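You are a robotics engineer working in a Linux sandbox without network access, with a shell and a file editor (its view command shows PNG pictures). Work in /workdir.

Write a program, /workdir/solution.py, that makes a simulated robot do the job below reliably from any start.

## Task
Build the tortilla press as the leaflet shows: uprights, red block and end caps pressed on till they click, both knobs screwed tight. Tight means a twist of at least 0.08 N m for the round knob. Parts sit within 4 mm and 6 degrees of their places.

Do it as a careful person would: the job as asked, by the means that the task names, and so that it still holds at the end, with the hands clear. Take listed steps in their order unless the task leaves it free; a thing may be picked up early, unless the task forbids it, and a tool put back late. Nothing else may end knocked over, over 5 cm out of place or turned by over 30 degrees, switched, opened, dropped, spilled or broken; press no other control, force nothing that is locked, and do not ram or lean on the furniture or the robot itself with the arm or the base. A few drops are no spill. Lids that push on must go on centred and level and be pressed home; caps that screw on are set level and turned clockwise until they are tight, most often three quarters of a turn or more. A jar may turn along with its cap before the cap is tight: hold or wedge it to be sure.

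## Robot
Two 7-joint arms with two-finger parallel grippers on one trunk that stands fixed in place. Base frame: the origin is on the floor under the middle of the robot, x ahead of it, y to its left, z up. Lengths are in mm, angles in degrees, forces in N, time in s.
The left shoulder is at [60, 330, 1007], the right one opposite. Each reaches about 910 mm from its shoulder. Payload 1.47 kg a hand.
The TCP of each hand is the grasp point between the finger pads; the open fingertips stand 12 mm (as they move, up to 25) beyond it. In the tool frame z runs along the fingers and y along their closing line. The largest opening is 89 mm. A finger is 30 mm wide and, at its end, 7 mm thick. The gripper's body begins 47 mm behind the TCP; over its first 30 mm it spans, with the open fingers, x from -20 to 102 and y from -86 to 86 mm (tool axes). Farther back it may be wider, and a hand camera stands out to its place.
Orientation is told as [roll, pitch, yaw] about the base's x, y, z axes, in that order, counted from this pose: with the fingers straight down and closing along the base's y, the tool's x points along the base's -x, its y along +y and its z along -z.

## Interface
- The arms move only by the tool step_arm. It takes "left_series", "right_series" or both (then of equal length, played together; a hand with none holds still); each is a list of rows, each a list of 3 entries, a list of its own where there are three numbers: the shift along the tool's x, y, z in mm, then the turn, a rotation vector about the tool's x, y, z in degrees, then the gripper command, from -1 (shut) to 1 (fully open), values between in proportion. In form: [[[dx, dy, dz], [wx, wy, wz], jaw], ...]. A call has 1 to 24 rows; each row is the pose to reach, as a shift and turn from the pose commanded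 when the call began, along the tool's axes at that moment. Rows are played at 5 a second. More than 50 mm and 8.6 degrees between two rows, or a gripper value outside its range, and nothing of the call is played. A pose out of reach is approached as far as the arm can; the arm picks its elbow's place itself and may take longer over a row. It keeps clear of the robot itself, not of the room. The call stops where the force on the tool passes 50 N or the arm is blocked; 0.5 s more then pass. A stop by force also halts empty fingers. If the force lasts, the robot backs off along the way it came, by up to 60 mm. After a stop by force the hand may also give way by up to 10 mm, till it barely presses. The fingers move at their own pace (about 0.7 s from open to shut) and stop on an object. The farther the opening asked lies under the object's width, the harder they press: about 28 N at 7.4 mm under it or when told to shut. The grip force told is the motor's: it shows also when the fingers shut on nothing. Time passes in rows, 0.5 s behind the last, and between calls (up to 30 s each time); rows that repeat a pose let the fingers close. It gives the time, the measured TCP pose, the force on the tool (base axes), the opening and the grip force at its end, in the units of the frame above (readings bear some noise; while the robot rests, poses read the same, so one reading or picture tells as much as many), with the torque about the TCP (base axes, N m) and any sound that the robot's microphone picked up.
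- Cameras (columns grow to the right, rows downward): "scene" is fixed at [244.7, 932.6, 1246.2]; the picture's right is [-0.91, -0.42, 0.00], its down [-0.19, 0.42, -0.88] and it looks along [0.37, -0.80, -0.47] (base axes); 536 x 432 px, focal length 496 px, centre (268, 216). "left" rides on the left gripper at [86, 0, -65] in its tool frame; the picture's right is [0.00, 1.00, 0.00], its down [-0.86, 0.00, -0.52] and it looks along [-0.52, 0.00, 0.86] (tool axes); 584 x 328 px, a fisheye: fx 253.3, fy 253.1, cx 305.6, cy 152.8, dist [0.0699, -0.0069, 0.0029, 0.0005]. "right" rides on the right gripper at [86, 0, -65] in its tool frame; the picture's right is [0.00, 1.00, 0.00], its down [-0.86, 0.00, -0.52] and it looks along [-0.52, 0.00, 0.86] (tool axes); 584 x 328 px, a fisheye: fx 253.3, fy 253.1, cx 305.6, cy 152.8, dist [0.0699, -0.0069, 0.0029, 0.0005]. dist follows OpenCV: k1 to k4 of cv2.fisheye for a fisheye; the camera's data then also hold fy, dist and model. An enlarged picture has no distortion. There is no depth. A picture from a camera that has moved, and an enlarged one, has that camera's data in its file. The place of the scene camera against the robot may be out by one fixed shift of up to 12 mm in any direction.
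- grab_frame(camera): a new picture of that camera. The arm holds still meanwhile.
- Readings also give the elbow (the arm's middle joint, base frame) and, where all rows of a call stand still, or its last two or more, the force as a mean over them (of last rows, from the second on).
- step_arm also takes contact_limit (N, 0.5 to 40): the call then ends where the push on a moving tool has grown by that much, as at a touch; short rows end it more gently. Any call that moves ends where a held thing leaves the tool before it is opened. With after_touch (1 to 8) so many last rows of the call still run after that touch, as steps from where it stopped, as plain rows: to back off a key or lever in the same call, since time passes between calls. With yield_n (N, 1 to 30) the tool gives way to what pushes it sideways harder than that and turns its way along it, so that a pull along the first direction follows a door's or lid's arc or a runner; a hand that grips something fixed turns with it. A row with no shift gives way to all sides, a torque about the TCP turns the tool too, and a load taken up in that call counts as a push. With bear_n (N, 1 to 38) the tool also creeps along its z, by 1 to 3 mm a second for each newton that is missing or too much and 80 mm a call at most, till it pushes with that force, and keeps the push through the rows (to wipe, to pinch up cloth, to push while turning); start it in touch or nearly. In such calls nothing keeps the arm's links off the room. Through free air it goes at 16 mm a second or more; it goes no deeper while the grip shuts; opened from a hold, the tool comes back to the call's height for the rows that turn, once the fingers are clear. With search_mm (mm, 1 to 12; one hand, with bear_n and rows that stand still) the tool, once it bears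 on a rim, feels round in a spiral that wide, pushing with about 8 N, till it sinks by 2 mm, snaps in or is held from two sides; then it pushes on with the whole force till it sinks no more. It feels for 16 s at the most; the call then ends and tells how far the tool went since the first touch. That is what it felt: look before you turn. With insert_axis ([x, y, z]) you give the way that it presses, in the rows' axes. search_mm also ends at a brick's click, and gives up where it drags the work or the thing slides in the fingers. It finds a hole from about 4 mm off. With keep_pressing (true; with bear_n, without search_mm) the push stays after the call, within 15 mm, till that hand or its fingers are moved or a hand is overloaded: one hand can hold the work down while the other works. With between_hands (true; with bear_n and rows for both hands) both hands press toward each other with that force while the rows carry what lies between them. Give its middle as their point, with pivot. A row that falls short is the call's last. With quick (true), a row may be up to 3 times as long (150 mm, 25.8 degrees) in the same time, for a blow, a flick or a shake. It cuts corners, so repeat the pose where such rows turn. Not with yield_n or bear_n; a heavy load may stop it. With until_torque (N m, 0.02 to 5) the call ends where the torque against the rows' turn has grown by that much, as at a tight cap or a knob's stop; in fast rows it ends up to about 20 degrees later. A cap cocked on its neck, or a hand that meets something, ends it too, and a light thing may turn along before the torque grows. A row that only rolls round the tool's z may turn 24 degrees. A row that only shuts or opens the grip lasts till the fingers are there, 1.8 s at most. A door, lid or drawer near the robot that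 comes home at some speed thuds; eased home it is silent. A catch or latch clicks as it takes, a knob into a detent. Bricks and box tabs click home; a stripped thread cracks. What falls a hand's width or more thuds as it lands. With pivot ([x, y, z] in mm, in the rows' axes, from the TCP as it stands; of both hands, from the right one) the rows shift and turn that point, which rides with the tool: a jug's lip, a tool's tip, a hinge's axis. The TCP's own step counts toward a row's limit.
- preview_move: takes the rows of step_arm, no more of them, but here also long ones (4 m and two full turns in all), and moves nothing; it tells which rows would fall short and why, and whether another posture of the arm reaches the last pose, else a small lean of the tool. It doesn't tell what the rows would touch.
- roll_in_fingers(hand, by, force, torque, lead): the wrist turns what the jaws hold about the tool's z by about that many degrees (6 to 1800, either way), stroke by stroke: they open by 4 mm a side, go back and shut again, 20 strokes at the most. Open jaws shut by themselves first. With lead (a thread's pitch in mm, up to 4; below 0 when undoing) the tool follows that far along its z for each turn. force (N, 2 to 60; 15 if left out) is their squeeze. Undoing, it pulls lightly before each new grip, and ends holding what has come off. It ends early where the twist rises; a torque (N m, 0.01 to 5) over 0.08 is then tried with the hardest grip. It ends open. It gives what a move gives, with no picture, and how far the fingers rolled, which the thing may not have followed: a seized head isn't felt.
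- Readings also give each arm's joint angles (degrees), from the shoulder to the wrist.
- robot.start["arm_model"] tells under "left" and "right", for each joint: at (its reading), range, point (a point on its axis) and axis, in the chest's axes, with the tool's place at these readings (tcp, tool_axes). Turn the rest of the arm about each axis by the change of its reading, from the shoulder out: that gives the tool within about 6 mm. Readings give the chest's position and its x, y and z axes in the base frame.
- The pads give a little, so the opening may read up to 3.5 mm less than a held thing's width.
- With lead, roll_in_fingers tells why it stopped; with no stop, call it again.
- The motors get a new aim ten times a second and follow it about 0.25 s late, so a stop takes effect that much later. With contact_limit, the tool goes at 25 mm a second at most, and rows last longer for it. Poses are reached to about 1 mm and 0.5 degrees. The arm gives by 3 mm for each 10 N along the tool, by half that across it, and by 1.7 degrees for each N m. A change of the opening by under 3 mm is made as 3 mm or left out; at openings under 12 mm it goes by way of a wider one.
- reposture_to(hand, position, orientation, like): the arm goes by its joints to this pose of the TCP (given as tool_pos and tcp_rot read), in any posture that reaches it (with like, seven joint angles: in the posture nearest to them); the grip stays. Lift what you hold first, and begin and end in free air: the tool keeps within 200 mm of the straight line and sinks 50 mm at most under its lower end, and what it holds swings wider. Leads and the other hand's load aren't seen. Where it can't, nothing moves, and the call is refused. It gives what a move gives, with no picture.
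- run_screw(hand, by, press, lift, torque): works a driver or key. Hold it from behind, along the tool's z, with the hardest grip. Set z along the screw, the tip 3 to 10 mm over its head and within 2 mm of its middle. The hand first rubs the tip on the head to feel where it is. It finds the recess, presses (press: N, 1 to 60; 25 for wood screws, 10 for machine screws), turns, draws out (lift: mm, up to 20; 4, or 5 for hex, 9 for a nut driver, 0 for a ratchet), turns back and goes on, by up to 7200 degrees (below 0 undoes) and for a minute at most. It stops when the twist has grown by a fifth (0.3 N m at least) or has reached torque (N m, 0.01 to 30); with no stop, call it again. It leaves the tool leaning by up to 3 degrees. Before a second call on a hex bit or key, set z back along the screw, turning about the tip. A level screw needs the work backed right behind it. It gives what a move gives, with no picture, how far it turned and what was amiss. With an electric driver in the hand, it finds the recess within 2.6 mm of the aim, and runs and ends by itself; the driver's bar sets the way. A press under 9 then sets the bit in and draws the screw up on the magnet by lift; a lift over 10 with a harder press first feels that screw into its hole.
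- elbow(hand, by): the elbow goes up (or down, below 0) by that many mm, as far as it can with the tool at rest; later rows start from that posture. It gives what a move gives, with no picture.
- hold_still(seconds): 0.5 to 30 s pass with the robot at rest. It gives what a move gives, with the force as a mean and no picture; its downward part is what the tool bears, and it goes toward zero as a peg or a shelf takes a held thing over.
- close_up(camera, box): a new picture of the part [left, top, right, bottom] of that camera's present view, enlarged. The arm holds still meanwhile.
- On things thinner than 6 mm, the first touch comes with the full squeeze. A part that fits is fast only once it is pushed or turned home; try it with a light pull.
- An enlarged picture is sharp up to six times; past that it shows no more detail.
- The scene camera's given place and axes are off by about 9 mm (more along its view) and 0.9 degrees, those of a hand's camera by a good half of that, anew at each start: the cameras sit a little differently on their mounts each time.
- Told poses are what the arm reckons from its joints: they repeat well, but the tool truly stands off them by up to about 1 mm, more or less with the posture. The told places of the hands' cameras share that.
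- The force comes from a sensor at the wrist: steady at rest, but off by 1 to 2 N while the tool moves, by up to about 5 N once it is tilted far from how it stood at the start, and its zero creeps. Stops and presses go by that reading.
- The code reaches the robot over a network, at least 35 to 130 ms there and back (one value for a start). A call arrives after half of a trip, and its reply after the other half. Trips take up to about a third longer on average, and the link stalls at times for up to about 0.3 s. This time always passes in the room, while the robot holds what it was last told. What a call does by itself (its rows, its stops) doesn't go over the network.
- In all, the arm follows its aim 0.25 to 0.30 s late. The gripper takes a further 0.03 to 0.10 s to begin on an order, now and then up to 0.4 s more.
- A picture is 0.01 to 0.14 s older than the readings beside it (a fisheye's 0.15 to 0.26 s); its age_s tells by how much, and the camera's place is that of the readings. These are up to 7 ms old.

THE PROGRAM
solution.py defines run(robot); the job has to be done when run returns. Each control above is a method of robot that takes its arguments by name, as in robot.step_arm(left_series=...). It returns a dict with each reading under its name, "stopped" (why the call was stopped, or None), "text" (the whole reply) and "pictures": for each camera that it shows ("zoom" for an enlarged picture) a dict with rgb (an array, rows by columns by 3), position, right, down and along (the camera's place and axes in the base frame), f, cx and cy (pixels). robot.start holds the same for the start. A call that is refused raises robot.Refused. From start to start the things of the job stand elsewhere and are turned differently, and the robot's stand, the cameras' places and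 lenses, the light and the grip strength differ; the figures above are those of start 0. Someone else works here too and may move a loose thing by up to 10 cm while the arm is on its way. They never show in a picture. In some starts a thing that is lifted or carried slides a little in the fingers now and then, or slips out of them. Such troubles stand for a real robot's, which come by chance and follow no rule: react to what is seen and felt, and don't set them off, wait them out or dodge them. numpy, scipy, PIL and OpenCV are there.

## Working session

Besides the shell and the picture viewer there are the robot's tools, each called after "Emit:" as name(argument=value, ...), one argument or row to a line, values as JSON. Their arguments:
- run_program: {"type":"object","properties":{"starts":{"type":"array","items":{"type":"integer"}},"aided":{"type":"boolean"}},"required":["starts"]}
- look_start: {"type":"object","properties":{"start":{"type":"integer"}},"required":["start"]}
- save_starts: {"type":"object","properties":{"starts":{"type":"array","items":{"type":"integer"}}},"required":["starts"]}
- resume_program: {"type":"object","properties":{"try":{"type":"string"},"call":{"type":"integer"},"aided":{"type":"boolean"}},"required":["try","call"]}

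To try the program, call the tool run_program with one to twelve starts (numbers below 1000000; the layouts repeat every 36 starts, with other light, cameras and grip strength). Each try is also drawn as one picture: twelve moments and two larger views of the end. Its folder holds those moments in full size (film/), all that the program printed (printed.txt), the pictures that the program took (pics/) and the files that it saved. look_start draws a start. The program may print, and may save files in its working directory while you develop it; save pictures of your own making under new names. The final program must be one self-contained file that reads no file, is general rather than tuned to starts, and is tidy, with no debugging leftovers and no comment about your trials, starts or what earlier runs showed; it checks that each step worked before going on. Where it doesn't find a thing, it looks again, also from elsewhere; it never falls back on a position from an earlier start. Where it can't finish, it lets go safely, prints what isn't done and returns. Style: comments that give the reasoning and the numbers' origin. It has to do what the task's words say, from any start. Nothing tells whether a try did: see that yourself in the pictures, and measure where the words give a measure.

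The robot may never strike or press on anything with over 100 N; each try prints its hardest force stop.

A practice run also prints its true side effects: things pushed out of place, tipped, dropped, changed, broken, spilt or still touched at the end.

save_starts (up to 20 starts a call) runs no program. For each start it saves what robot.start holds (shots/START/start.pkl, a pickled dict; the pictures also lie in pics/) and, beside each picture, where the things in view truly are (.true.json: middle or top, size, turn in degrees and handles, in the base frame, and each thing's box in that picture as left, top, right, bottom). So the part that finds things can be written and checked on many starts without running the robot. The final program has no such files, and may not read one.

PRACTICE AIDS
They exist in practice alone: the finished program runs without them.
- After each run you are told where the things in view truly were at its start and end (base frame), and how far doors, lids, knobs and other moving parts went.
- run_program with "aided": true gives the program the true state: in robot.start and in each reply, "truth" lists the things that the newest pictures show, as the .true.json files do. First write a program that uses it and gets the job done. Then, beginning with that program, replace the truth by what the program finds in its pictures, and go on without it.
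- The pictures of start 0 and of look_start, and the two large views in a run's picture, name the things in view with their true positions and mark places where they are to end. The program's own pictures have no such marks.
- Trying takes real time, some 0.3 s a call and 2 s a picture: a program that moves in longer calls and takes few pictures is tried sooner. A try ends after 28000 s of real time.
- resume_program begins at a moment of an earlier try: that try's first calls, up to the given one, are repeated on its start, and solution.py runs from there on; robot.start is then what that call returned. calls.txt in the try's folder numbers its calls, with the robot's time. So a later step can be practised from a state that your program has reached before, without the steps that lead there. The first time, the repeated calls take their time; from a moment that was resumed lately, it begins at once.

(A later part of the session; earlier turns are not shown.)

```bash
cd /workdir; cat src/f_bench.py src/g_plan.py
```

```text
# ----------------------------------------------------------------------------
# The bench: what lies where, and how much room it leaves
# ----------------------------------------------------------------------------
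FAR = 60.0      # room beyond this many mm is of no interest
FLAT_THINGS = (PLATE_BOARD, LEVER_BOARD, CLUTTER)


class Thing:
    def __init__(self, shape, T):
        self.shape, self.T = shape, T
        self.seat = None    # its pose in the press frame, once it is mounted
        self.sure = False   # whether it has been seen from near by to lie so

    @property
    def middle(self):
        return apply(self.T, self.shape.middle)


class Bench:
    def __init__(self):
        self.things, self.table = [], 0.0
        self.phantoms = []      # shapes and places that a near look did not bear out

    def every(self, *shapes):
        return [thing for thing in self.things if thing.shape in shapes]

    def loose(self, shape):
        return [thing for thing in self.every(shape) if thing.seat is None]

    @property
    def mounted(self):
        return [thing for thing in self.things if thing.seat is not None]

    @property
    def frame(self):
        """The base and the uprights in it: they stand rigidly together, while the other parts have play."""
        return [thing for thing in self.mounted if thing.shape in (BASE, CHEEK, POST)]

    @property
    def press(self):
        """The press frame."""
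        return self.every(BASE)[0].T

    @press.setter
    def press(self, T):
        for thing in self.mounted:
            thing.T = T @ thing.seat

    def screens(self, skip, near):
        """The things that may hide something near a point from a camera above."""
        return [(thing.shape, thing.T) for thing in self.things if thing not in skip and thing.shape not in FLAT_THINGS
                and np.linalg.norm(thing.middle - near) < thing.shape.radius + 190]

    def room(self, points, skip=(), table=True):
        """How far each point is from the nearest thing."""
        flat = points.reshape(-1, 3)
        room = flat[:, 2] - self.table if table else np.full(len(flat), 2 * FAR)
        for thing in self.things:
            if thing not in skip:
                corners = apply(thing.T, thing.shape.corners)
                near = np.flatnonzero(((flat > corners.min(0) - 2 * FAR) & (flat < corners.max(0) + 2 * FAR)).all(1))
                room[near] = np.minimum(room[near], thing.shape.distance(apply(inv(thing.T), flat[near])))
        return room.reshape(points.shape[:-1])

    def hand_room(self, arm, tools, opening, skip=()):
        """The least room round the hand and its wrist, for a stack of tool poses. The other hand counts if it is at work."""
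        centres, radii = arm.balls(tools, opening)
        room = self.room(centres, skip)
        if arm.other.busy:
            room = np.minimum(room, arm.other.distance(centres))
        return np.minimum((room - radii).min(1), FAR)

    def path_room(self, arm, poses):
        """The least room round the hand and what it holds, along a path that is to be played now."""
        centres, radii = arm.swept(poses)
        return (np.minimum(self.room(centres, [arm.held]), arm.other.distance(centres)) - radii).min()

    def dismiss(self, thing):
        """Forgets a thing that must have been a misreading, and keeps it from being found again at once."""
        self.things.remove(thing)
        self.phantoms.append((thing.shape, thing.middle))


def landing(bench, A, B):
    """From A to B; among the things, the last 50 mm at 50 mm a second. A stop by force comes 0.27 s after 50 N,
    and at that speed the push has not grown to 100 N by then."""
    if B[2, 3] > bench.table + 200:
        return line_poses(A, B, 45)
    near = nudged(B, difference(A, B) * 50 / max(gap(A, B)[0], 50))
    return line_poses(A, near, 45)[int(gap(A, near)[0] < 1):] + line_poses(near, B, 10)


def ways(bench, arm, T):
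    """Free paths to T: near by, straight there; else up, across and down, as low as leaves 25 mm of room,
    with the hand twisting the short way round or the long one."""
    start = arm.pose
    distance, turning = gap(T, start)
    straight = line_poses(start, T, 15, 5)
    ends = min(bench.path_room(arm, [start]), bench.path_room(arm, [T]))
    if distance < 160 and turning < 30 and bench.path_room(arm, straight) > min(ends - 1, 20):
        yield landing(bench, start, T)
    (twist, swing), (last_twist, last_swing) = twist_and_swing(start[:3, :3]), twist_and_swing(T[:3, :3])
    short = wrap(last_twist - twist)
    # A far move stays 130 mm up, over things that may have been moved or missed.
    lowest = max(start[2, 3], T[2, 3], bench.table + 130 * (distance > 200))
    for by in sorted((short, short - 360 * np.sign(short)), key=lambda by: (abs(arm.roll - by) > 190, abs(by))):
        count = int(max(distance / 40, np.hypot(by, np.linalg.norm(last_swing - swing)) / 7.5) + 1)
        level = [pose(start[:3, 3] + s * (T - start)[:3, 3], hand_rotation(twist + s * by, swing + s * (last_swing - swing)))
                 for s in np.linspace(0, 1, count + 1)]
        for height in lowest + np.arange(0, 330, 30):
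            across = [arm.within_reach(shifted(P, (height - P[2, 3]) * Z)) for P in level]
            if bench.path_room(arm, across) > 25:
                yield line_poses(start, across[0], 45)[:-1] + across + landing(bench, across[-1], T)
                break


def play(bench, arm, poses):
    """Follows a path. Empty fingers may still be round what they let go, so they keep their opening till they have room."""
    asked, first = arm.asked_opening, 0
    if not arm.held and abs(asked - arm.opening) > 3:
        room = [bench.hand_room(arm, np.array([arm.pose] + poses), opening) for opening in np.linspace(arm.opening, asked, 5)]
        first = np.argmax(np.min(room, 0) > 12)
    for opening, part in ((arm.opening, poses[:first]), (asked, poses[max(first - 1, 0):])):
        arm.asked_opening = opening
        stopped = arm.follow(part)
        if stopped:
            raise Trouble(f"the {arm.side} hand was stopped on its way: {stopped}")


def unwind(bench, arm, T):
    """Takes the arm by its joints to an easy posture over T. The tool may then sink by 50 mm and stray sideways,
    so this is done well above everything; and in steps, if it would stray too far."""
    def raised(P):
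        return arm.within_reach(shifted(P, max(bench.table + 240 - P[2, 3], 0) * Z))

    log("unwind", arm.side, arm.reading("joint angles"), bool(arm.held))  # DEBUG
    easy = arm.angles_for(T)
    if easy is None or not arm.passes([raised(arm.pose), raised(T), T]):
        raise Trouble(f"the {arm.side} arm cannot get to its place")
    play(bench, arm, line_poses(arm.pose, raised(arm.pose), 45))
    first = arm.reading("joint angles")
    if not arm.reposture(raised(T), easy):
        for angles in np.linspace(first, easy, int(np.abs(easy - first).max() / 45) + 2)[1:]:
            if bench.path_room(arm, [raised(arm.tool_at(angles))]) > 40:
                arm.reposture(raised(arm.tool_at(angles)), angles)


def travel(bench, arm, T, then=None):
    """Takes the tool to T, in a posture that also lets it go on to a further pose, with some turn to spare."""
    further = [] if then is None else [then @ pose(rotation=turn(Z, spare)) for spare in (0, 5, -5)]
    for unwound in (False, True):
        if unwound:
            unwind(bench, arm, T)
        elif arm.contorted and not arm.held and gap(T, arm.pose)[0] > 160:
            continue
        for poses in ways(bench, arm, T):
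            if not arm.passes(poses): log("travel: other arm in the way", arm.side)  # DEBUG
            if arm.passes(poses) and arm.reaches(poses + further):
                play(bench, arm, poses)
                if max(gap(arm.pose, T)) < 6 and not (further and arm.contorted and not arm.held and not unwound):
                    return
                log("travel: short", gap(arm.pose, T), arm.reading("joint angles"))  # DEBUG
                break
    raise Trouble(f"the {arm.side} hand finds no way to its place")


def park(bench, arm):
    """Takes a hand out to its own side, clear of the other arm's work; with a part, low and over the table."""
    place = vec(bench.press[0, 3], arm.sign * 470, bench.table + 200) if arm.held else vec(360, arm.sign * 470, bench.table + 290)
    if np.linalg.norm(arm.pose[:3, 3] - place) > 30:
        options = np.array([pose(place, hand_rotation(twist)) for twist in range(0, 360, 10)])
        travel(bench, arm, options[np.argmin(np.abs(arm.posture(options)[1] - np.clip(arm.roll, -110, 110)))])


# ----------------------------------------------------------------------------
# Choosing a grasp, and a place to lay a part down where one grasp will not do
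# ----------------------------------------------------------------------------
LEAN_LIMIT = 62     # beyond this the wrist comes down to the table
REGRASP_COST = 5    # all costs are about 1 for what is a little awkward
APPROACH = 36.0     # the fingers come and go along their length over this distance
RELEASE_PLAY = 9    # they open by this much to let a part go
SKEWS = tuple(itertools.product((0, -12, 12, -24, 24, -36, 36, -45, 45), (0, -10, 10)))


class Grasps:
    """All ways to hold a shape, as tool poses in its frame; [k, t] is way k on its twin t."""

    def __init__(self, shape):
        rows = []
        for axis, width, points in shape.holds:
            tip = tip_reach(width)
            pad = np.array([(x, width / 2 - 1.2, tip - z) for x in np.arange(-13.5, 14, 3) for z in np.arange(1.5, 39, 3)])
            balls = hand_balls(width + 8)
            sides = (1,) if shape is KNOB else (1, -1)      # a knob's twins hold the other side already
            for point, a, past, side in itertools.product(points, range(0, 360, 15), (-6, -3, 0, 3, 6.5, 12, 18), sides):
                z = turn(axis, a) @ np.roll(axis, 1)
                G = pose(point + (past - tip) * z, np.array([np.cross(side * axis, z), side * axis, z]).T)
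                touching = apply(G, pad[shape.distance(apply(G, pad)) < 0] * (1, 0, 1))
                area = 9 * len(touching)
                if area < 80 or (shape.distance(apply(G, balls[:, :3])) - balls[:, 3] - 4 * balls[:, 4]).min() < 3:
                    continue
                contact = touching.mean(0)
                # Two pads of 28 N at a friction of 0.5 hold 28 N mm for each mm that the contact spreads.
                spread = np.linalg.norm(touching - contact, axis=1).mean()
                strain = 0.01 * shape.grams * (np.linalg.norm(contact - shape.middle) + 5) / (28 * spread)
                rows.append((G, width, area, apply(inv(G), contact), 250 / area + 4 * strain))
        tools, self.widths, self.areas, self.contacts, self.costs = map(np.array, zip(*rows))
        self.tools = np.array(shape.twins)[None] @ tools[:, None]


grasps_of = functools.cache(Grasps)


def lean(tools):
    return np.degrees(np.arccos(np.clip(-tools[..., 2, 2], -1, 1)))


def arm_cost(arm, tools, lean_limit=LEAN_LIMIT):
    """Grows as the hand leans, the arm nears its full length or folds up, and the last joint nears its stop."""
    stretch, roll, wrist = arm.posture(tools)
    cost = (lean(tools) / 45) ** 2 + (np.maximum(stretch - 0.86, 0) / 0.06) ** 2 + (np.maximum(0.5 - stretch, 0) / 0.1) ** 2
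    cost += (np.maximum(np.abs(roll) - 120, 0) / 40) ** 2
    cost += (np.maximum(-arm.sign * wrist[..., 1] - 0.5 * (wrist[..., 0] - 250), 0) / 80) ** 2     # across the trunk
    cost += (np.maximum(290 - np.hypot(wrist[..., 0], 0.7 * wrist[..., 1]), 0) / 25) ** 2           # close before it
    if arm.other.busy:  # seen from above, the two arms have to stay apart from the shoulders to the hands
        def outline(arm, tools):
            hub = tools[..., :2, 3] - WRIST_BACK * tools[..., :2, 2]
            return hub[..., None, :] + np.linspace(0, 0.7, 6)[:, None] * (arm.shoulder[:2] - hub)[..., None, :]

        apart = np.linalg.norm(outline(arm, tools)[..., None, :] - outline(arm.other, arm.other.pose), axis=-1).min((-1, -2))
        cost += (np.maximum(210 - apart, 0) / 20) ** 2
    return np.where((lean(tools) > lean_limit) | (stretch > 0.99) | (stretch < 0.36), np.inf, cost)


def hand_cost(bench, arm, tools, widths, play, thing, lean_limit=LEAN_LIMIT, way_in=None):
    """The cost of each tool pose with the fingers open by play round the thing, and of getting there
    along the fingers. The thing itself is left out; with way_in, the shut hand also comes that way."""
    cost = arm_cost(arm, tools, lean_limit)
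    if way_in is not None:
        cost = np.maximum(cost, arm_cost(arm, pose(-way_in) @ tools, lean_limit))
    for width in np.unique(widths):
        room = np.full(len(tools), FAR)
        moves = [(width, 0 * Z, 0), (width + play, 0 * Z, 0), (width + play, 0 * Z, APPROACH / 2), (width + play, 0 * Z, APPROACH)]
        for opening, offset, back in moves + ([] if way_in is None else [(width, -way_in, 0)]):
            left = np.flatnonzero((widths == width) & np.isfinite(cost) & (room > 1.5))
            if len(left):
                there = pose(offset) @ tools[left] @ pose((0, 0, -back))
                room[left] = np.minimum(room[left], bench.hand_room(arm, there, opening, [thing]))
        cost += np.where(widths != width, 0, np.where(room > 1.5, 2.5 / np.maximum(room, 1), np.inf))
    return cost


class Goal:
    """A pose for a part, the way in which it gets there, how far the hand may lean there,
    and the point of the part that the hand's camera should see meanwhile."""

    def __init__(self, T, way_in=-20 * Z, lean_limit=LEAN_LIMIT, watch=None):
        self.T, self.way_in, self.lean_limit, self.watch = T, way_in, lean_limit, watch

    def costs(self, bench, arm, thing, tools, widths):
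        """For tool poses in the part's frame, with a last axis for its twins."""
        stack, widths = (self.T @ tools).reshape(-1, 4, 4), np.repeat(widths, tools.shape[-3])
        cost = hand_cost(bench, arm, stack, widths, RELEASE_PLAY, thing, self.lean_limit, self.way_in)
        if self.watch is not None:
            sight = np.einsum("nji,nj->ni", stack[:, :3, :3], apply(self.T, self.watch) - stack[:, :3, 3]) - CAMERA_MOUNT[:3, 3]
            off_axis = np.abs(np.degrees(np.arctan2(-sight[:, 0], sight[:, 2])) - 32)     # it sees from -5 to 68 degrees
            cost += np.minimum((np.maximum(off_axis - 32, 0) / 5) ** 2, 4)
            spot, eyes = apply(self.T, self.watch) - self.way_in, (stack @ CAMERA_MOUNT)[:, :3, 3] - self.way_in
            cost += 2 * ~in_sight(eyes, spot, bench.screens([thing], spot))
        return cost.reshape(tools.shape[:-2])


def resting(shape, up, yaw, spot):
    """The pose of a shape that lies on a spot with its direction up pointing upward."""
    R = turn(Z, yaw) @ aligning(up, Z)
    return pose(np.r_[spot[:2] - (R @ shape.middle)[:2], spot[2] - (shape.corners @ R.T)[:, 2].min()], R)


def free_spot(bench, thing):
    """The roomiest flat place for a part, on the base's disc, a board or the table between them."""
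    spots = [bench.press[:3, 3]]
    for board in bench.every(PLATE_BOARD, LEVER_BOARD):
        inset = min(thing.shape.radius, 70) + 5
        spots += [apply(board.T, (x, y, 0)) for x in np.linspace(inset - 165, 165 - inset, 9)
                  for y in np.linspace(inset - 120, 120 - inset, 7)]
    spots = np.array(spots)
    flats = bench.every(PLATE_BOARD, LEVER_BOARD, BASE)
    room = bench.room(spots + 15 * Z, flats + [thing], table=False) - thing.shape.radius
    for board in flats:
        for low, high in board.shape.boxes[1:]:
            room = np.minimum(room, np.linalg.norm(spots - apply(board.T, (low + high) / 2), axis=1) - 25 - thing.shape.radius)
    # Both the part's own side and a point 540 mm ahead, where a hand can lean every way, are near.
    handy = vec(540, np.clip(thing.middle[1], -330, 330), 0)
    return spots[np.argmax(np.minimum(room, 60) - 0.15 * np.linalg.norm((spots - handy)[:, :2], axis=1))]


def stopovers(bench, thing):
    """The poses in which a part can be laid on the free spot. A long one may fit there only some ways round."""
    shape, spot = thing.shape, free_spot(bench, thing)
    # One grip turns a part by 90 degrees, and a knob on its head needs 107. Let go level, it sinks by the rest itself.
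    ups = shape.rests + [Y] * int(shape is KNOB and thing.T[2, 2] < -0.5)
    poses = np.array([resting(shape, up, yaw, spot) for up in ups
                      for yaw in (range(0, 360, 30) if abs(up[2]) < 1 or len(shape.twins) < 24 else [0])])
    room = bench.room(apply_each(poses, shape.samples[::2, :3]) + 5 * Z, [thing]).min(1)
    return [Goal(T) for T in poses[room >= min(room.max(), 3)]]


def pick_options(bench, arm, thing, skew=(0, 0)):
    """For each way to hold the thing: the cost of taking it so, the tool pose and the opening to come with.
    skew turns the hand out of true, about the vertical and about the level line along the pads;
    the shutting fingers then turn the part. That is a last resort, as it may shove what lies beside it."""
    grasps = grasps_of(thing.shape)
    count, twins = grasps.tools.shape[:2]
    tools, widths = (thing.T @ grasps.tools).reshape(-1, 4, 4), np.repeat(grasps.widths, twins)
    plays = [(16, 0), (9, 1.5)]
    if any(skew):
        contacts = np.einsum("nij,nj->ni", tools[:, :3, :3], np.repeat(grasps.contacts, twins, 0)) + tools[:, :3, 3]
        R = turn(Z, skew[0]) @ turn(unit(np.cross(Z, tools[:, :3, 1])), skew[1])
        tools[:, :3, 3] = contacts + np.einsum("nij,nj->ni", R, tools[:, :3, 3] - contacts)
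        tools[:, :3, :3] = R @ tools[:, :3, :3]
        plays = [(14 + 0.75 * abs(skew[0]) + 0.3 * abs(skew[1]), 2 + 0.1 * abs(skew[0]) + 0.2 * abs(skew[1]))]
    costs = np.array([hand_cost(bench, arm, tools, widths, play, thing) + extra for play, extra in plays])
    best = costs.min(0).reshape(count, twins).argmin(1) + twins * np.arange(count)
    openings = widths + np.array(plays)[costs.argmin(0), 0]
    # A tilt of 10 degrees raises one pad by 6 mm, and turned fingers would push the end of a part away.
    unsafe = grasps.areas < 80 + 12 * abs(skew[1])
    if skew[0]:
        off_middle = np.linalg.norm(contacts[best] - thing.middle, axis=1)
        unsafe |= off_middle > thing.shape.radius - 14 - 18 * np.tan(np.radians(abs(skew[0])))
    cost = np.where(unsafe, np.inf, costs.min(0)[best] + grasps.costs)
    return cost, tools[best], openings[best], grasps.tools.reshape(-1, 4, 4)[best]


class Plan:
    def __init__(self, cost, arm, thing, tool, opening, grasp, width, goal):
        self.cost, self.arm, self.thing, self.opening, self.width, self.goal = cost, arm, thing, opening, width, goal
        self.tool = inv(thing.T) @ tool     # where the tool goes, in the part's frame
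        self.in_hand = inv(grasp)           # where the part then is, in the tool frame


def plan_move(bench, arms, things, goal, shun=(), stops=True, skews=((0, 0),)):
    """The cheapest first move of one of the things toward the goal, with up to two stopovers; or None.
    shun: tool poses that have failed."""
    grasps = grasps_of(things[0].shape)
    picks = functools.cache(functools.partial(pick_options, bench))

    def place_costs(place, thing):
        return np.array([place.costs(bench, arm, thing, grasps.tools, grasps.widths).min(1) for arm in arms])

    def cheapest(things, targets):
        plans = []
        for thing, (a, arm), skew in itertools.product(things, enumerate(arms), skews):
            cost, tools, openings, holds = picks(arm, thing, skew)
            for failed in shun:     # a trace over 2.9 is a turn of under 18 degrees
                cost = cost + 6 * (np.einsum("nij,ij->n", tools[:, :3, :3], failed[:3, :3]) > 2.9)
            for place, costs, rest in targets:
                k = np.argmin(cost + costs[a])
                plans.append(Plan(cost[k] + costs[a, k] + rest, arm, thing, tools[k], openings[k], holds[k], grasps.widths[k], place))
        return min(plans, key=lambda plan: plan.cost)

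    direct = (goal, place_costs(goal, things[0] if len(things) == 1 else None), 0)
    plan = cheapest(things, [direct])
    if plan.cost > REGRASP_COST + 4 and stops:
        thing = min(things, key=lambda thing: min(picks(arm, thing, skew)[0].min() for arm in arms for skew in skews))
        places = stopovers(bench, thing)
        costs = np.array([place_costs(place, thing) for place in places])
        rest = (costs + direct[1] + grasps.costs).min((1, 2)) + REGRASP_COST
        hops = np.array([(costs + c + grasps.costs).min((1, 2)) for c in costs]) + REGRASP_COST
        targets = [direct, *zip(places, costs, np.minimum(rest, (hops + rest).min(1)))]
        plan = min(plan, cheapest([thing], targets), key=lambda plan: plan.cost)
    return plan if np.isfinite(plan.cost) else None


# ----------------------------------------------------------------------------
# Pushing a part to where it can be taken. The hand reaches far only by leaning outward, and it can
# lean only along its pads; so a far part has to point at the robot. Others lie too close together.
# ----------------------------------------------------------------------------
def slide(thing, point, way):
    """The poses, 5 mm apart, of a lying part whose point is pushed along a level way, for as long as the finger
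    stays within 40 degrees of square to its side. It bears on its corners, so the friction of the table
    acts as if it were gathered on a ring through them."""
    T, ring = thing.T, thing.shape.radius
    for pushed in range(0, 90, 5):
        before, touch = thing.shape.distance(apply(inv(T), point + np.outer((pushed - 5, pushed), way)))
        if before - touch < 5 * np.cos(np.radians(40)):
            return
        middle = apply(T, thing.shape.middle)
        lever = (point + pushed * way - middle) * (1, 1, 0)
        shift = 5 * (ring ** 2 * way + lever * (lever @ way)) / (ring ** 2 + lever @ lever)
        T = pose(middle + shift, turn(Z, np.degrees(np.cross(lever, shift)[2]) / ring ** 2)) @ pose(-middle) @ T
        yield T


def dropped(bench, shape, T):
    """A part that has been pushed off its prop comes to lie flat on the table."""
    up = max(np.r_[T[:3, :3].T, -T[:3, :3].T], key=lambda axis: axis[2])
    flat = pose(T[:3, 3], aligning(up, Z) @ T[:3, :3])
    flat = shifted(flat, (bench.table - apply(flat, shape.corners)[:, 2].min()) * Z)
    return flat if bench.room(apply(flat, shape.samples[:, :3]), table=False).min() > 0 else T


def push_lines(thing):
    """Points on the sides of a part, at half of its height there, with level ways to push them."""
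    shape, axes = thing.shape, thing.T[:3, :3].T
    sizes = np.ptp(shape.corners, axis=0)
    for normal, along in itertools.permutations(np.argsort(np.abs(axes[:, 2]))[:2]):
        for side, offset in itertools.product((-1, 1), {0, 11 - sizes[along] / 2, sizes[along] / 2 - 11}):
            point = thing.middle + side * sizes[normal] / 2 * axes[normal] + offset * axes[along]
            for bearing in (0, -22, 22):
                yield point, turn(Z, heading(-side * axes[normal]) + bearing) @ X


def push_tools(arm, thing, point, way):
    """Tool poses, upright or leaning outward, with the shut fingertips 5 mm short of a point
    and at least 6 mm under the top of the part."""
    out, balls = heading(point - arm.shoulder), hand_balls(0)
    leans = [(0, 0), *itertools.product((25, 45, 58), (-30, 0, 30))]
    tools = np.array([pose(point + up * Z, hand_rotation(out + bearing + twist, tilt * turn(Z, out + bearing) @ -Y))
                      for up in (3, -1) for tilt, bearing in leans for twist in (90, 180, 270)])
    lowest = (balls[:, :3] @ tools[:, 2, :3].T - balls[:, 3:4]).min(0)
    tools[:, :3, 3] -= np.c_[tip_reach(0) * tools[:, :2, 2], lowest]
    for _ in range(40):
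        close = (thing.shape.distance(apply_each(inv(thing.T) @ tools, balls[:, :3])) - balls[:, 3]).min(1) < 5
        tools[close, :3, 3] -= 1.5 * way
    return tools[~close]


def hardship(bench, arms, thing):
    """The cost of the best grasp. If there is none, a hundred times the share of its length that an arm would need."""
    cost, grasps = min(min(pick_options(bench, arm, thing)[0].min() for arm in arms), 130), grasps_of(thing.shape)
    arm = min(arms, key=lambda arm: np.linalg.norm(arm.shoulder - thing.middle))
    for width in np.unique(grasps.widths) if cost > 99 else ():
        tools = (thing.T @ grasps.tools[grasps.widths == width]).reshape(-1, 4, 4)
        tools = tools[lean(tools) < LEAN_LIMIT]
        stretch = np.maximum(arm.posture(tools)[0], 0.99)
        cost = 100 * stretch[bench.hand_room(arm, tools, width + RELEASE_PLAY, [thing]) > 1.5].min(initial=cost / 100)
    return cost


def plan_push(bench, arms, things):
    """The push that best helps to take one of the things. Returns the hardship after it, and None or the push:
    the arm, the thing, the tool's pose before it, the tool's shift, and where the thing should end."""
    def finger_costs(bench, arm, tools):
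        return np.where(bench.hand_room(arm, tools, 0) > 2.5, arm_cost(arm, tools), np.inf)

    options = [(np.inf, np.inf, None)]
    for thing in things:
        rest, outline = Bench(), np.r_[thing.shape.corners, thing.shape.samples[::2, :3]]
        rest.table, rest.things = bench.table, [other for other in bench.things if other is not thing]
        heights, before = apply(thing.T, outline)[:, 2], hardship(bench, arms, thing)
        if np.ptp(heights) > 45:    # on end, it would topple
            continue
        # What it lies on may touch its foot, so only the part of it above that needs room.
        outline = outline[heights > heights.min() + 3]
        least = min(rest.room(apply(thing.T, outline)).min() - 1, 2)
        for (point, way), arm in itertools.product(push_lines(thing), arms):
            tools = push_tools(arm, thing, point, way)
            costs, steps = finger_costs(rest, arm, tools), []
            for k, T in enumerate(slide(thing, point, way)):
                shift = 5 * (k + 2) * way
                costs = np.maximum(costs, finger_costs(rest, arm, pose(shift) @ tools))
                if not np.isfinite(costs).any() or rest.room(apply(T, outline)).min() < least:
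                    break
                steps.append((costs.min() / 2 + k / 10, tools[costs.argmin()], shift, T))
            for cost, tool, shift, T in steps[:2:-3]:
                T = dropped(rest, thing.shape, T)
                after = hardship(rest, arms, Thing(thing.shape, T))
                if after < before - 3:
                    options.append((after + cost, after, (arm, thing, tool, shift, T)))
    return min(options, key=lambda option: option[0])[1:]
```

```bash
cd /workdir; cat src/h_find.py src/j_base.py
```

```text
# ----------------------------------------------------------------------------
# Finding things
# ----------------------------------------------------------------------------
CELL = 2.5          # mm; a template is forgiven about one cell
DIRECTIONS = 12     # of edges
SURE, LIKELY = 0.7, 0.5     # from near by, right poses are judged 0.75 to 0.95, wrong ones mostly under 0.65


class Chart:
    """What some pictures show of an area, as maps from above: edges by direction, and colours.
    There is a layer of maps for each height; on the right one all pictures agree."""

    def __init__(self, views, low, high, level):
        self.views, self.low, self.level, self.layers = views, vec(*low[:2]), level, {}
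        self.size = tuple(np.ceil((vec(*high[:2]) - self.low) / CELL).astype(int))
        self.stacks = [self.flatten(view) for view in views]

    def flatten(self, view):
        """A picture's maps on the chart's own level; the last map tells where the picture shows anything."""
        fine = (2 * self.size[0], 2 * self.size[1])
        corners = np.float32([(0, 0), (100, 0), (100, 100), (0, 100)]) + np.float32(fine) / 2
        places = np.c_[self.low + (corners - 0.5) * CELL / 2, np.full(4, self.level)]
        q = apply(inv(view.camera), places)
        H = cv2.getPerspectiveTransform(corners, np.float32(q[:, :2] / q[:, 2:] * view.focal + view.centre))

        def warp(image):
            return cv2.warpPerspective(image, H, fine, flags=cv2.INTER_LINEAR | cv2.WARP_INVERSE_MAP)

        shown = np.zeros(view.rgb.shape[:2], np.float32)
        shown[2:-2, 2:-2] = 1
        for corners in apply(view.tool, view.hands[0][0].corners).reshape(-1, 8, 3)[:-1]:
            cv2.fillConvexPoly(shown, cv2.convexHull(np.int32(view.project(corners))), 0)
        shown = cv2.erode(warp(shown), np.ones((7, 7), np.uint8))
        image = cv2.GaussianBlur(warp(view.blurred(1)), (0, 0), 0.7)
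        slopes = [cv2.Sobel(image, -1, *order) / (8 * image + 160) for order in ((1, 0), (0, 1))]
        maps = []

        def add(fine_map):
            maps.append(np.uint8(255 * cv2.resize(fine_map * shown, self.size, interpolation=cv2.INTER_AREA) + 0.5))

        for a in np.radians(np.arange(DIRECTIONS) * 180 / DIRECTIONS):
            across = contrast(np.cos(a) * slopes[1] - np.sin(a) * slopes[0])
            along = contrast(np.cos(a) * slopes[0] + np.sin(a) * slopes[1])
            edge = np.maximum(across - 2 * along, 0)
            add(cv2.GaussianBlur(cv2.dilate(edge ** 2 / (edge ** 2 + 0.035 ** 2), np.ones((3, 3), np.uint8)), (0, 0), 1))
        for k, name in enumerate(COLOURS):
            colour = warp(np.float32(view.colours[..., k]) / 255)
            add(cv2.dilate(colour, np.ones((3, 3), np.uint8)) if name in ("steel", "hole") else colour)
        add(1)
        return np.dstack(maps)

    def layer(self, z):
        """Seen from one eye, each other level is the chart's own, scaled about the point under the eye."""
        z = 4 * round(z / 4)
        if z not in self.layers:
            total = np.zeros(self.stacks[0].shape, np.uint16)
            for view, stack in zip(self.views, self.stacks):
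                eye = view.camera[:3, 3]
                scale = (eye[2] - self.level) / max(eye[2] - z, 30)
                M = np.c_[scale * np.eye(2), (1 - scale) * ((eye[:2] - self.low) / CELL - 0.5)]
                total += cv2.warpAffine(stack, M, self.size, flags=cv2.INTER_LINEAR | cv2.WARP_INVERSE_MAP)
            # What no picture shows counts as a little evidence, so that a half hidden thing is still tried.
            maps = np.float32(total[..., :-1] + 8) / np.float32(total[..., -1:] + 26)
            self.layers[z] = np.ascontiguousarray(255 * maps.transpose(2, 0, 1), np.uint8)
        return self.layers[z]

    def match(self, members, T):
        """For each cell, how well a group of shapes, posed as T but shifted there, agrees with the maps."""
        body, eye = Body(members, T, np.ones(6)), vec(0, 0, 1e5)
        points, along, weight = body.edges(eye)[:3]
        along = along @ T[:3, :3].T
        channels = np.round(np.degrees(np.arctan2(along[:, 1], along[:, 0])) * DIRECTIONS / 180).astype(int) % DIRECTIONS
        every = len(points) // 70 + 1
        marks = [(points[::every], channels[::every], 0.6 * weight[::every] / weight[::every].sum())]
        spots = body.spots(eye)[::len(members) // 3 + 1]
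        marks += [(spots[:, :3], DIRECTIONS + spots[:, 3].astype(int), 0.4 * spots[:, 4] / spots[:, 4].sum())]
        total = np.zeros(self.size[::-1], np.uint16)
        width, height = self.size
        for points, channels, weights in marks:
            points = apply(T, points)
            for (i, j), z, channel, w in zip(np.round(points[:, :2] / CELL).astype(int), points[:, 2], channels, weights):
                if abs(i) < width and abs(j) < height:
                    part = self.layer(z)[channel, max(j, 0):height + min(j, 0), max(i, 0):width + min(i, 0)]
                    total[max(-j, 0):height - max(j, 0), max(-i, 0):width - max(i, 0)] += part * np.uint16(round(200 * w))
        return total / np.float32(200 * 255)

    def guesses(self, shape, up, floors, count, yaws=(0, 360), members=None):
        """The best few poses of a shape with a given side up, on any of the floors. It may be one of a group's members."""
        span = 360 / len(shape.twins) if abs(up[2]) > 0.99 else 360
        step = min(15, np.degrees(1.8 * CELL / shape.radius))
        poses = [resting(shape, up, yaw, vec(0, 0, floor)) for floor in floors
                 for yaw in np.arange(yaws[0], min(yaws[1], yaws[0] + span), step)]
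        best, which = np.zeros(self.size[::-1], np.float32), np.zeros(self.size[::-1], int)
        for k, T in enumerate(poses):
            score = self.match(members or alone(shape), T)
            which[score > best] = k
            best = np.maximum(best, score)
        found = []
        for _ in range(count):
            j, i = np.unravel_index(best.argmax(), best.shape)
            found.append((best[j, i], shifted(poses[which[j, i]], np.r_[self.low + CELL * vec(i + 0.5, j + 0.5), 0])))
            cv2.circle(best, (int(i), int(j)), int(np.clip(0.5 * shape.radius, 10, 30) / CELL), 0, -1)
        return found


def colour_share(shape, T, views, screens):
    """How well the pictures show the shape's colours on it, and its own colour nowhere just outside it; 0 to 1."""
    on, off = [], []
    for view in views:
        eye = apply(inv(T), view.camera[:3, 3])

        def seen(points, colours, weights):
            shown = view.shows(apply(T, points), 2, screens)
            u, v = np.round(view.project(apply(T, points[shown]))).astype(int).T
            return np.c_[view.colours[v, u, colours[shown].astype(int)] / 255, weights[shown]]

        spots = shape.seen_spots(eye)
        on.append(seen(spots[:, :3], spots[:, 3], spots[:, 4]))
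        points, along = shape.edges(eye)[:2]
        across = 3 * unit(np.cross(along, eye - points))
        beside = np.r_[points + across, points - across]
        beside = beside[~shape.hides(2 * beside - eye, eye, 2)]
        off.append(seen(beside, np.full(len(beside), COLOURS.index(shape.colour)), np.ones(len(beside))))
    on, off = (rows[:, 0] @ rows[:, 1] / max(rows[:, 1].sum(), 1) for rows in map(np.concatenate, (on, off)))
    return on - off * (shape.colour in ("brown", "red", "black", "yellow"))


def judge(bench, thing, T, views, spread=(5, 5, 4, 8, 8, 6), spans=(6, 3, 1.5)):
    """Fits the thing from the guess T. Returns how good the result is, up to 1, and the pose."""
    shape, screens = thing.shape, bench.screens([thing], apply(T, thing.shape.middle))
    if shape is LEAFLET:    # its edges tell little about its height and slope
        spread = (8, 8, 0.5, 0.2, 0.2, 4)
    edges, T = fit(alone(shape), T, views, spread, spans, screens)
    quality = 0.7 * edges + 0.3 * colour_share(shape, T, views, screens)
    if shape.holds and not engaged(shape, inv(bench.press) @ T):
        # It can neither float nor lie inside something else. The boards' frames are hollow, so they may be entered.
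        outline = apply(T, np.r_[shape.corners, shape.samples[::2, :3], shape.core])
        sunk = -bench.room(outline, [thing] + bench.every(*FLAT_THINGS)).min()
        quality -= 0.06 * (max(sunk - 2.5, 0) + max(bench.room(outline, [thing]).min() - 4, 0))
        # A part that no picture shows whole is easily made up of other things' edges, or of the leaflet's print.
        leaflets = [(LEAFLET, leaflet.T) for leaflet in bench.every(LEAFLET)]
        quality -= 0.3 * (1 - np.any([view.shows(outline, 3, leaflets) for view in views], 0).mean())
    return quality, T


def engaged(shape, T, seats=None):
    """Whether a part at T in the press frame is at one of its seats, or well on its way into it."""
    low, high = (-shape.corners[:, 2].max() + 3, 3) if shape in (LONG_PIN, SHORT_PIN) else (-3, ENTRY[shape] - 2)
    return any(np.linalg.norm(local[:2, 3]) < 4 + 0.05 * shape.radius and low < local[2, 3] < high and angle(local[:3, 2], Z) < 10
               and min(gap(local, twin)[1] for twin in shape.twins) < (50 if shape in (LONG_PIN, SHORT_PIN, CAP) else 15)
               for local in (inv(seat) @ T for seat in seats or SEATS[shape]))


def variants(shape, T):
    """Poses that look much like T from above: propped up on an edge or a frame, or slid along its length."""
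    middle = apply(T, shape.middle)
    long = T[:3, np.argmax(np.ptp(shape.corners, axis=0))]
    long = unit(long * (1, 1, 0)) if abs(long[2]) < 0.7 else T[:3, 0]
    turns = [turn(long, roll) for roll in (-28, -14, 14, 28)] + [turn(np.cross(Z, long), pitch) for pitch in (-8, 8)]
    if shape.radius > 100:
        turns = [turn(long, roll) for roll in (-18, -6, 6, 18)] + [turn(np.cross(Z, long), pitch) for pitch in (-4, 4)]
    return [pose(middle, R) @ pose(-middle) @ T for R in turns] + [shifted(T, by * long) for by in (-10, 10)]


def settle(bench, thing, T, views):
    """Judges a guess and its variants, and returns the best."""
    middle = apply(T, thing.shape.middle)
    views = sorted((view for view in views if view.shows(apply(T, thing.shape.samples[:, :3])).mean() > 0.15),
                   key=lambda view: np.linalg.norm(view.camera[:3, 3] - middle) / view.focal ** 0.3)[:4]
    if not views:
        return 0.0, T
    best = judge(bench, thing, T, views)
    if thing.shape.holds and best[0] > 0.35:
        for _ in range(2):
            middle = apply(best[1], thing.shape.middle)
            flipped = pose(middle, turn(Z, 180)) @ pose(-middle) @ best[1]
            tries = [flipped] + variants(thing.shape, best[1])
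            better = best_of(judge(bench, thing, guess, views) for guess in tries)
            if better[0] < best[0] + 0.01:
                break
            best = better
    return best


def candidates(bench, chart, thing, count, floors, yaws=(0, 360)):
    """Judged poses for a thing in the chart, the best first; enough of them to hold count things."""
    shape = thing.shape
    guesses = [guess for up in [*shape.rests, *shape.perches] for guess in chart.guesses(shape, up, floors, count + 2, yaws)]
    guesses.sort(key=lambda guess: -guess[0])
    results = [settle(bench, thing, T, chart.views) for score, T in guesses[:4 * count + 4] if score > 0.65 * guesses[0][0]]
    log("search", shape.name, [(round(float(g[0]), 2), round(float(r[0]), 2)) for g, r in zip(guesses, results)])  # DEBUG
    return sorted(results, key=lambda result: -result[0])


def search(bench, chart, shape, count, floors):
    """Adds up to count things of a shape that the chart shows to the bench."""
    found = []
    for quality, T in candidates(bench, chart, Thing(shape, None), count, floors):
        apart = all(shape.distance(apply(inv(other.T) @ T, shape.core)).min() > 1 for other in found)
        phantom = any(kind is shape and np.linalg.norm(apply(T, shape.middle) - place) < 15 for kind, place in bench.phantoms)
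        if quality > LIKELY and len(found) < count and apart and not phantom:
            found.append(Thing(shape, T))
            found[-1].quality = quality  # DEBUG
    bench.things += found


def find_furniture(bench, chart):
    """Adds the leaflet and the two boards to the bench. All three face the robot."""
    def options(shape):
        results = candidates(bench, chart, Thing(shape, None), 1, [bench.table], (-30, 30))
        return [(quality, [Thing(shape, T)]) for quality, T in results if quality > 0.35] + [(0, [])]

    # The boards differ only in their fittings, so they are told apart as a pair.
    pairs = [(q + r, a + b) for (q, a), (r, b) in itertools.product(options(PLATE_BOARD), options(LEVER_BOARD))
             if not (a and b and gap(a[0].T, b[0].T)[0] < 230)]
    bench.things += best_of(pairs)[1] + options(LEAFLET)[0][1]


def find_clutter(bench, chart):
    """Marks the gloves and cloths that lie about, by their strong colours."""
    maps = chart.layer(bench.table + 40)
    gaudy = cv2.blur(np.maximum(*(maps[DIRECTIONS + COLOURS.index(name)] for name in ("gaudy", "red"))), (12, 12))
    spots = np.array([(*(chart.low + CELL * 12 * vec(i, j)), bench.table) for j, i in np.argwhere(gaudy[::12, ::12] > 110)]).reshape(-1, 3)
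    bench.things += [Thing(CLUTTER, pose(spot)) for spot in spots[bench.room(spots + 10 * Z, table=False) > 35]]


def base_in(view):
    """The judged pose of the base in a picture. Its white disc, 136 mm across, tells how far below it lies."""
    r, _, b = view.blurred(1).transpose(2, 0, 1) + 1
    eye, best = view.camera[:3, 3], (0.0, None)
    tried = []
    for limit in np.arange(0.1, 0.45, 0.04):    # the camera's cast is not known yet
        mask = cv2.morphologyEx(np.uint8(((r - b) / r < limit) & (r > 70)), cv2.MORPH_OPEN, np.ones((5, 5), np.uint8))
        for outline in cv2.findContours(mask, cv2.RETR_LIST, cv2.CHAIN_APPROX_NONE)[0]:
            rays = np.c_[(outline[:, 0] - view.centre) / view.focal, np.ones(len(outline))] @ view.camera[:3, :3].T
            if len(outline) < 120 or rays[:, 2].max() > -0.2:
                continue
            rim = rays[:, :2] / -rays[:, 2:]    # on a level 1 mm under the camera
            centre, radius = cv2.minEnclosingCircle(np.float32(rim))
            middle = eye + 68 / radius * vec(*centre, -1)
            round_share = (np.linalg.norm(rim - centre, axis=1) > 0.93 * radius).mean()
            if round_share > 0.5 and 150 < 68 / radius < 700 and all(np.linalg.norm(middle - other) > 15 for other in tried):
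                tried.append(middle)
                poses = [pose(middle, turn(Z, yaw)) for yaw in range(0, 180, 4)]
                T = best_of(fit(alone(BASE), T, [view], (3, 3, 8, 0.1, 0.1, 3), (7, 3)) for T in poses)[1]
                ends = [T, T @ pose(rotation=turn(Z, 180))]
                best = best_of([best] + [fit(alone(BASE), T, [view], (3, 3, 8, 1, 1, 2), (5, 2.5)) for T in ends])
    return best


def mount_from(views, near, guess):
    """The base's score and pose, and the camera's error on its mount, from views of the base. These alone leave
    a shift of up to 3 mm that a small turn makes up for; near views of the hand's own fingertips settle that."""
    def refit(shift, T):
        error = pose(shift)
        far, close = ([copy.copy(view) for view in group] for group in (views, near))
        for view in far + close:
            view.camera = view.camera @ error
        base, mount = Body(alone(BASE), T, (20, 20, 10, 0.1, 0.1, 5)), [(far + close, (5, 5, 12, 1, 1, 1))]
        tips = [Body(alone(FINGERTIPS), view.tool, (0.2, 0.2, 0.2, 0.1, 0.1, 0.1), views=[view]) for view in close]
        error = error @ fit_all([base], far, (12, 8, 5, 2.5), mount)[0]
        error = error @ fit_all([base, *tips], far, (9, 5, 2.5, 1.5), mount + each_shaky(far, 0.6))[0]
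        return base.score, base.T, error

    # Camera and guess may be off by the width of a mortise, which would mislead the fit. So it begins from the disc:
    # the base's middle has to be the same in all views, once each camera is shifted by the same error.
    found = [(view.camera[:3, :3], T[:3, 3]) for view, (score, T) in zip(views, map(base_in, views)) if score > 0.55]
    rows = [np.c_[-R, AXES] for R, _ in found] + [0.1 * np.eye(6)]
    start = np.linalg.lstsq(np.vstack(rows), np.concatenate([middle for _, middle in found] + [0 * Z, 0.1 * guess[:3, 3]]), rcond=None)[0]
    # The base's ends differ only in the spacing of the mortises.
    ends = [pose(start[3:], guess[:3, :3] @ turn(Z, half_turn)) for half_turn in (0, 180)]
    return best_of(refit(start[:3] + (0, aside, 0), T) for T in ends for aside in (0, -6, 6))


# ----------------------------------------------------------------------------
# Setting the base straight
# ----------------------------------------------------------------------------
# Turned so, the cheeks are on the side of the left board and the posts on that of the right one,
# where they lie, and pins and caps go in just as they lie on their board, along the robot's x.
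WORK_HEADING = -90
BASE_RIM = np.array([(x, y, -BASE_HEIGHT + 6) for x in np.linspace(-140, 140, 15) for y in np.linspace(-85, 85, 9)
                     if abs(x) == 140 or abs(y) == 85])


def base_room(bench, poses):
    points = apply_each(np.array(poses), BASE_RIM)
    return bench.room(points, bench.every(BASE), table=False).min(1)


def work_place(bench):
    """Where the base is best built on: as near as the boards show the table to reach, but no nearer than
    560 mm, where a leaning hand would crowd the trunk; between the shoulders; and clear of everything."""
    nearest = min(board.T[0, 3] for board in bench.every(PLATE_BOARD, LEVER_BOARD)) - 80
    spots = np.array([(nearest + x, y, bench.press[2, 3]) for x in range(0, 130, 10) for y in range(-160, 161, 10)])
    poses = [pose(spot, turn(Z, WORK_HEADING)) for spot in spots]
    leaflets = [np.maximum(leaflet.T[0, 3] - spots[:, 0], 0) for leaflet in bench.every(LEAFLET)]
    cost = np.abs(spots[:, 0] - 560) / 40 + np.abs(spots[:, 1] + 20) / 60 + np.maximum(45 - base_room(bench, poses), 0) / 6
    cost += sum(np.maximum(190 - distance, 0) / 20 for distance in leaflets)
    return poses[np.argmin(cost)]


def base_path(bench, goal):
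    """Poses that slide the base to the goal. It turns where it has most room: here, there, or on a spot between."""
    start = bench.press
    yaw, by = heading(start[:3, 0]), wrap(heading(goal[:3, 0]) - heading(start[:3, 0]))
    middle, options = (start[:3, 3] + goal[:3, 3]) / 2, []
    vias = [middle + (x, y, 0) for x in range(-30, 61, 30) for y in range(-90, 91, 30)] + [middle, start[:3, 3], goal[:3, 3]]
    for via, turning, (first, second) in itertools.product(vias, (by, by - 360 * np.sign(by)), ((0, 1), (0.5, 0.5))):
        stops = [(start[:3, 3], 0), (via, first), (via, second), (goal[:3, 3], 1)]
        poses = []
        for (a, s), (b, t) in itertools.pairwise(stops):
            count = int(np.ceil(max(np.linalg.norm(b - a) / 10, abs(turning) * (t - s) / 4)))
            poses += [pose(a + k * (b - a), turn(Z, yaw + turning * (s + k * (t - s)))) for k in np.arange(1, count + 1) / max(count, 1)]
        # Dragged by one end it strays by up to 15 mm.
        options.append((len(poses) + 0.3 * np.maximum(25 - base_room(bench, poses), 0).sum(), poses))
    return min(options, key=lambda option: option[0])[1]


def slide_base(hands):
    """Drags the base by the web between two mortises, stroke by stroke, looking after each."""
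    bench = hands.bench
    goal = work_place(bench)
    log("work place", pp(goal))  # DEBUG
    for _ in range(9):
        distance, turning = gap(bench.press, goal)
        if distance < 20 and turning < 7:
            return
        path = np.array([bench.press] + base_path(bench, goal))
        options = []
        for arm, (x, y), twist in itertools.product(hands.arms, ((-HINGE_X, CHEEK_Y), (HINGE_X, POST_Y)), (0, 180)):
            grip = pose((x, 0, 7), hand_rotation(twist))
            costs = arm_cost(arm, path @ grip)
            costs[1:][np.abs(np.diff(arm.posture(path @ grip)[1])) > 90] = np.inf
            costs[bench.hand_room(arm, path @ grip, 2 * y - 14, bench.every(BASE)) < 5] = np.inf
            count = min(np.isfinite(np.cumsum(costs)).sum(), 32)
            if count > 1:
                options.append((costs[:count].mean() - count, arm, grip, 2 * y - 18.8, count))
        if not options:
            raise Trouble("no hand can take hold of the base")
        _, arm, grip, web, count = min(options, key=lambda option: option[0])
        # The fingers are 13 mm thick in an 18.8 mm mortise: 2.5 mm off the web they have play both ways.
        arm.asked_opening = web + 5
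        hands.go(arm, shifted(bench.press @ grip, 45 * Z))
        if not hands.fit_press([arm.look(apply(bench.press, grip[:3, 3] * (1, 0, 0)), 80)]):
            hands.find_press()
            continue
        arm.move(shifted(bench.press @ grip, 24 * Z), 12)
        if arm.move(bench.press @ grip, 3, contact_limit=8):
            arm.shift(45 * Z)
            continue
        arm.grip(0)
        stopped = arm.follow(list(path[1:count] @ grip))
        log("drag", arm.side, count, len(path), stopped, arm.opening, arm.force)  # DEBUG
        arm.grip(web + 5)
        # The gripped end went with the hand, but the base lags by some degrees about it.
        end = pose(np.r_[arm.pose[:2, 3], bench.press[2, 3]], turn(Z, heading((arm.pose @ inv(grip))[:3, 0])))
        guesses = [end @ pose(rotation=turn(Z, lag)) @ pose(grip[:3, 3] * (-1, 0, 0)) for lag in range(-15, 16, 3)]
        bench.press = guesses[5]
        arm.shift(45 * Z, 8)
        view = hands.look_from(arm, bench.press[:3, 3], 190, 330)
        screens = bench.screens(bench.every(BASE), end[:3, 3])
        score, bench.press = best_of(fit(alone(BASE), T, [view], (8, 8, 1, 0.2, 0.2, 4), (10, 5, 2), screens) for T in guesses)
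        log("base at", pp(bench.press), score)  # DEBUG
        if score < 0.5:
            hands.find_press()
        overlay("base", [view], [(BASE, bench.press)])  # DEBUG
    raise Trouble("the base could not be set straight")
```

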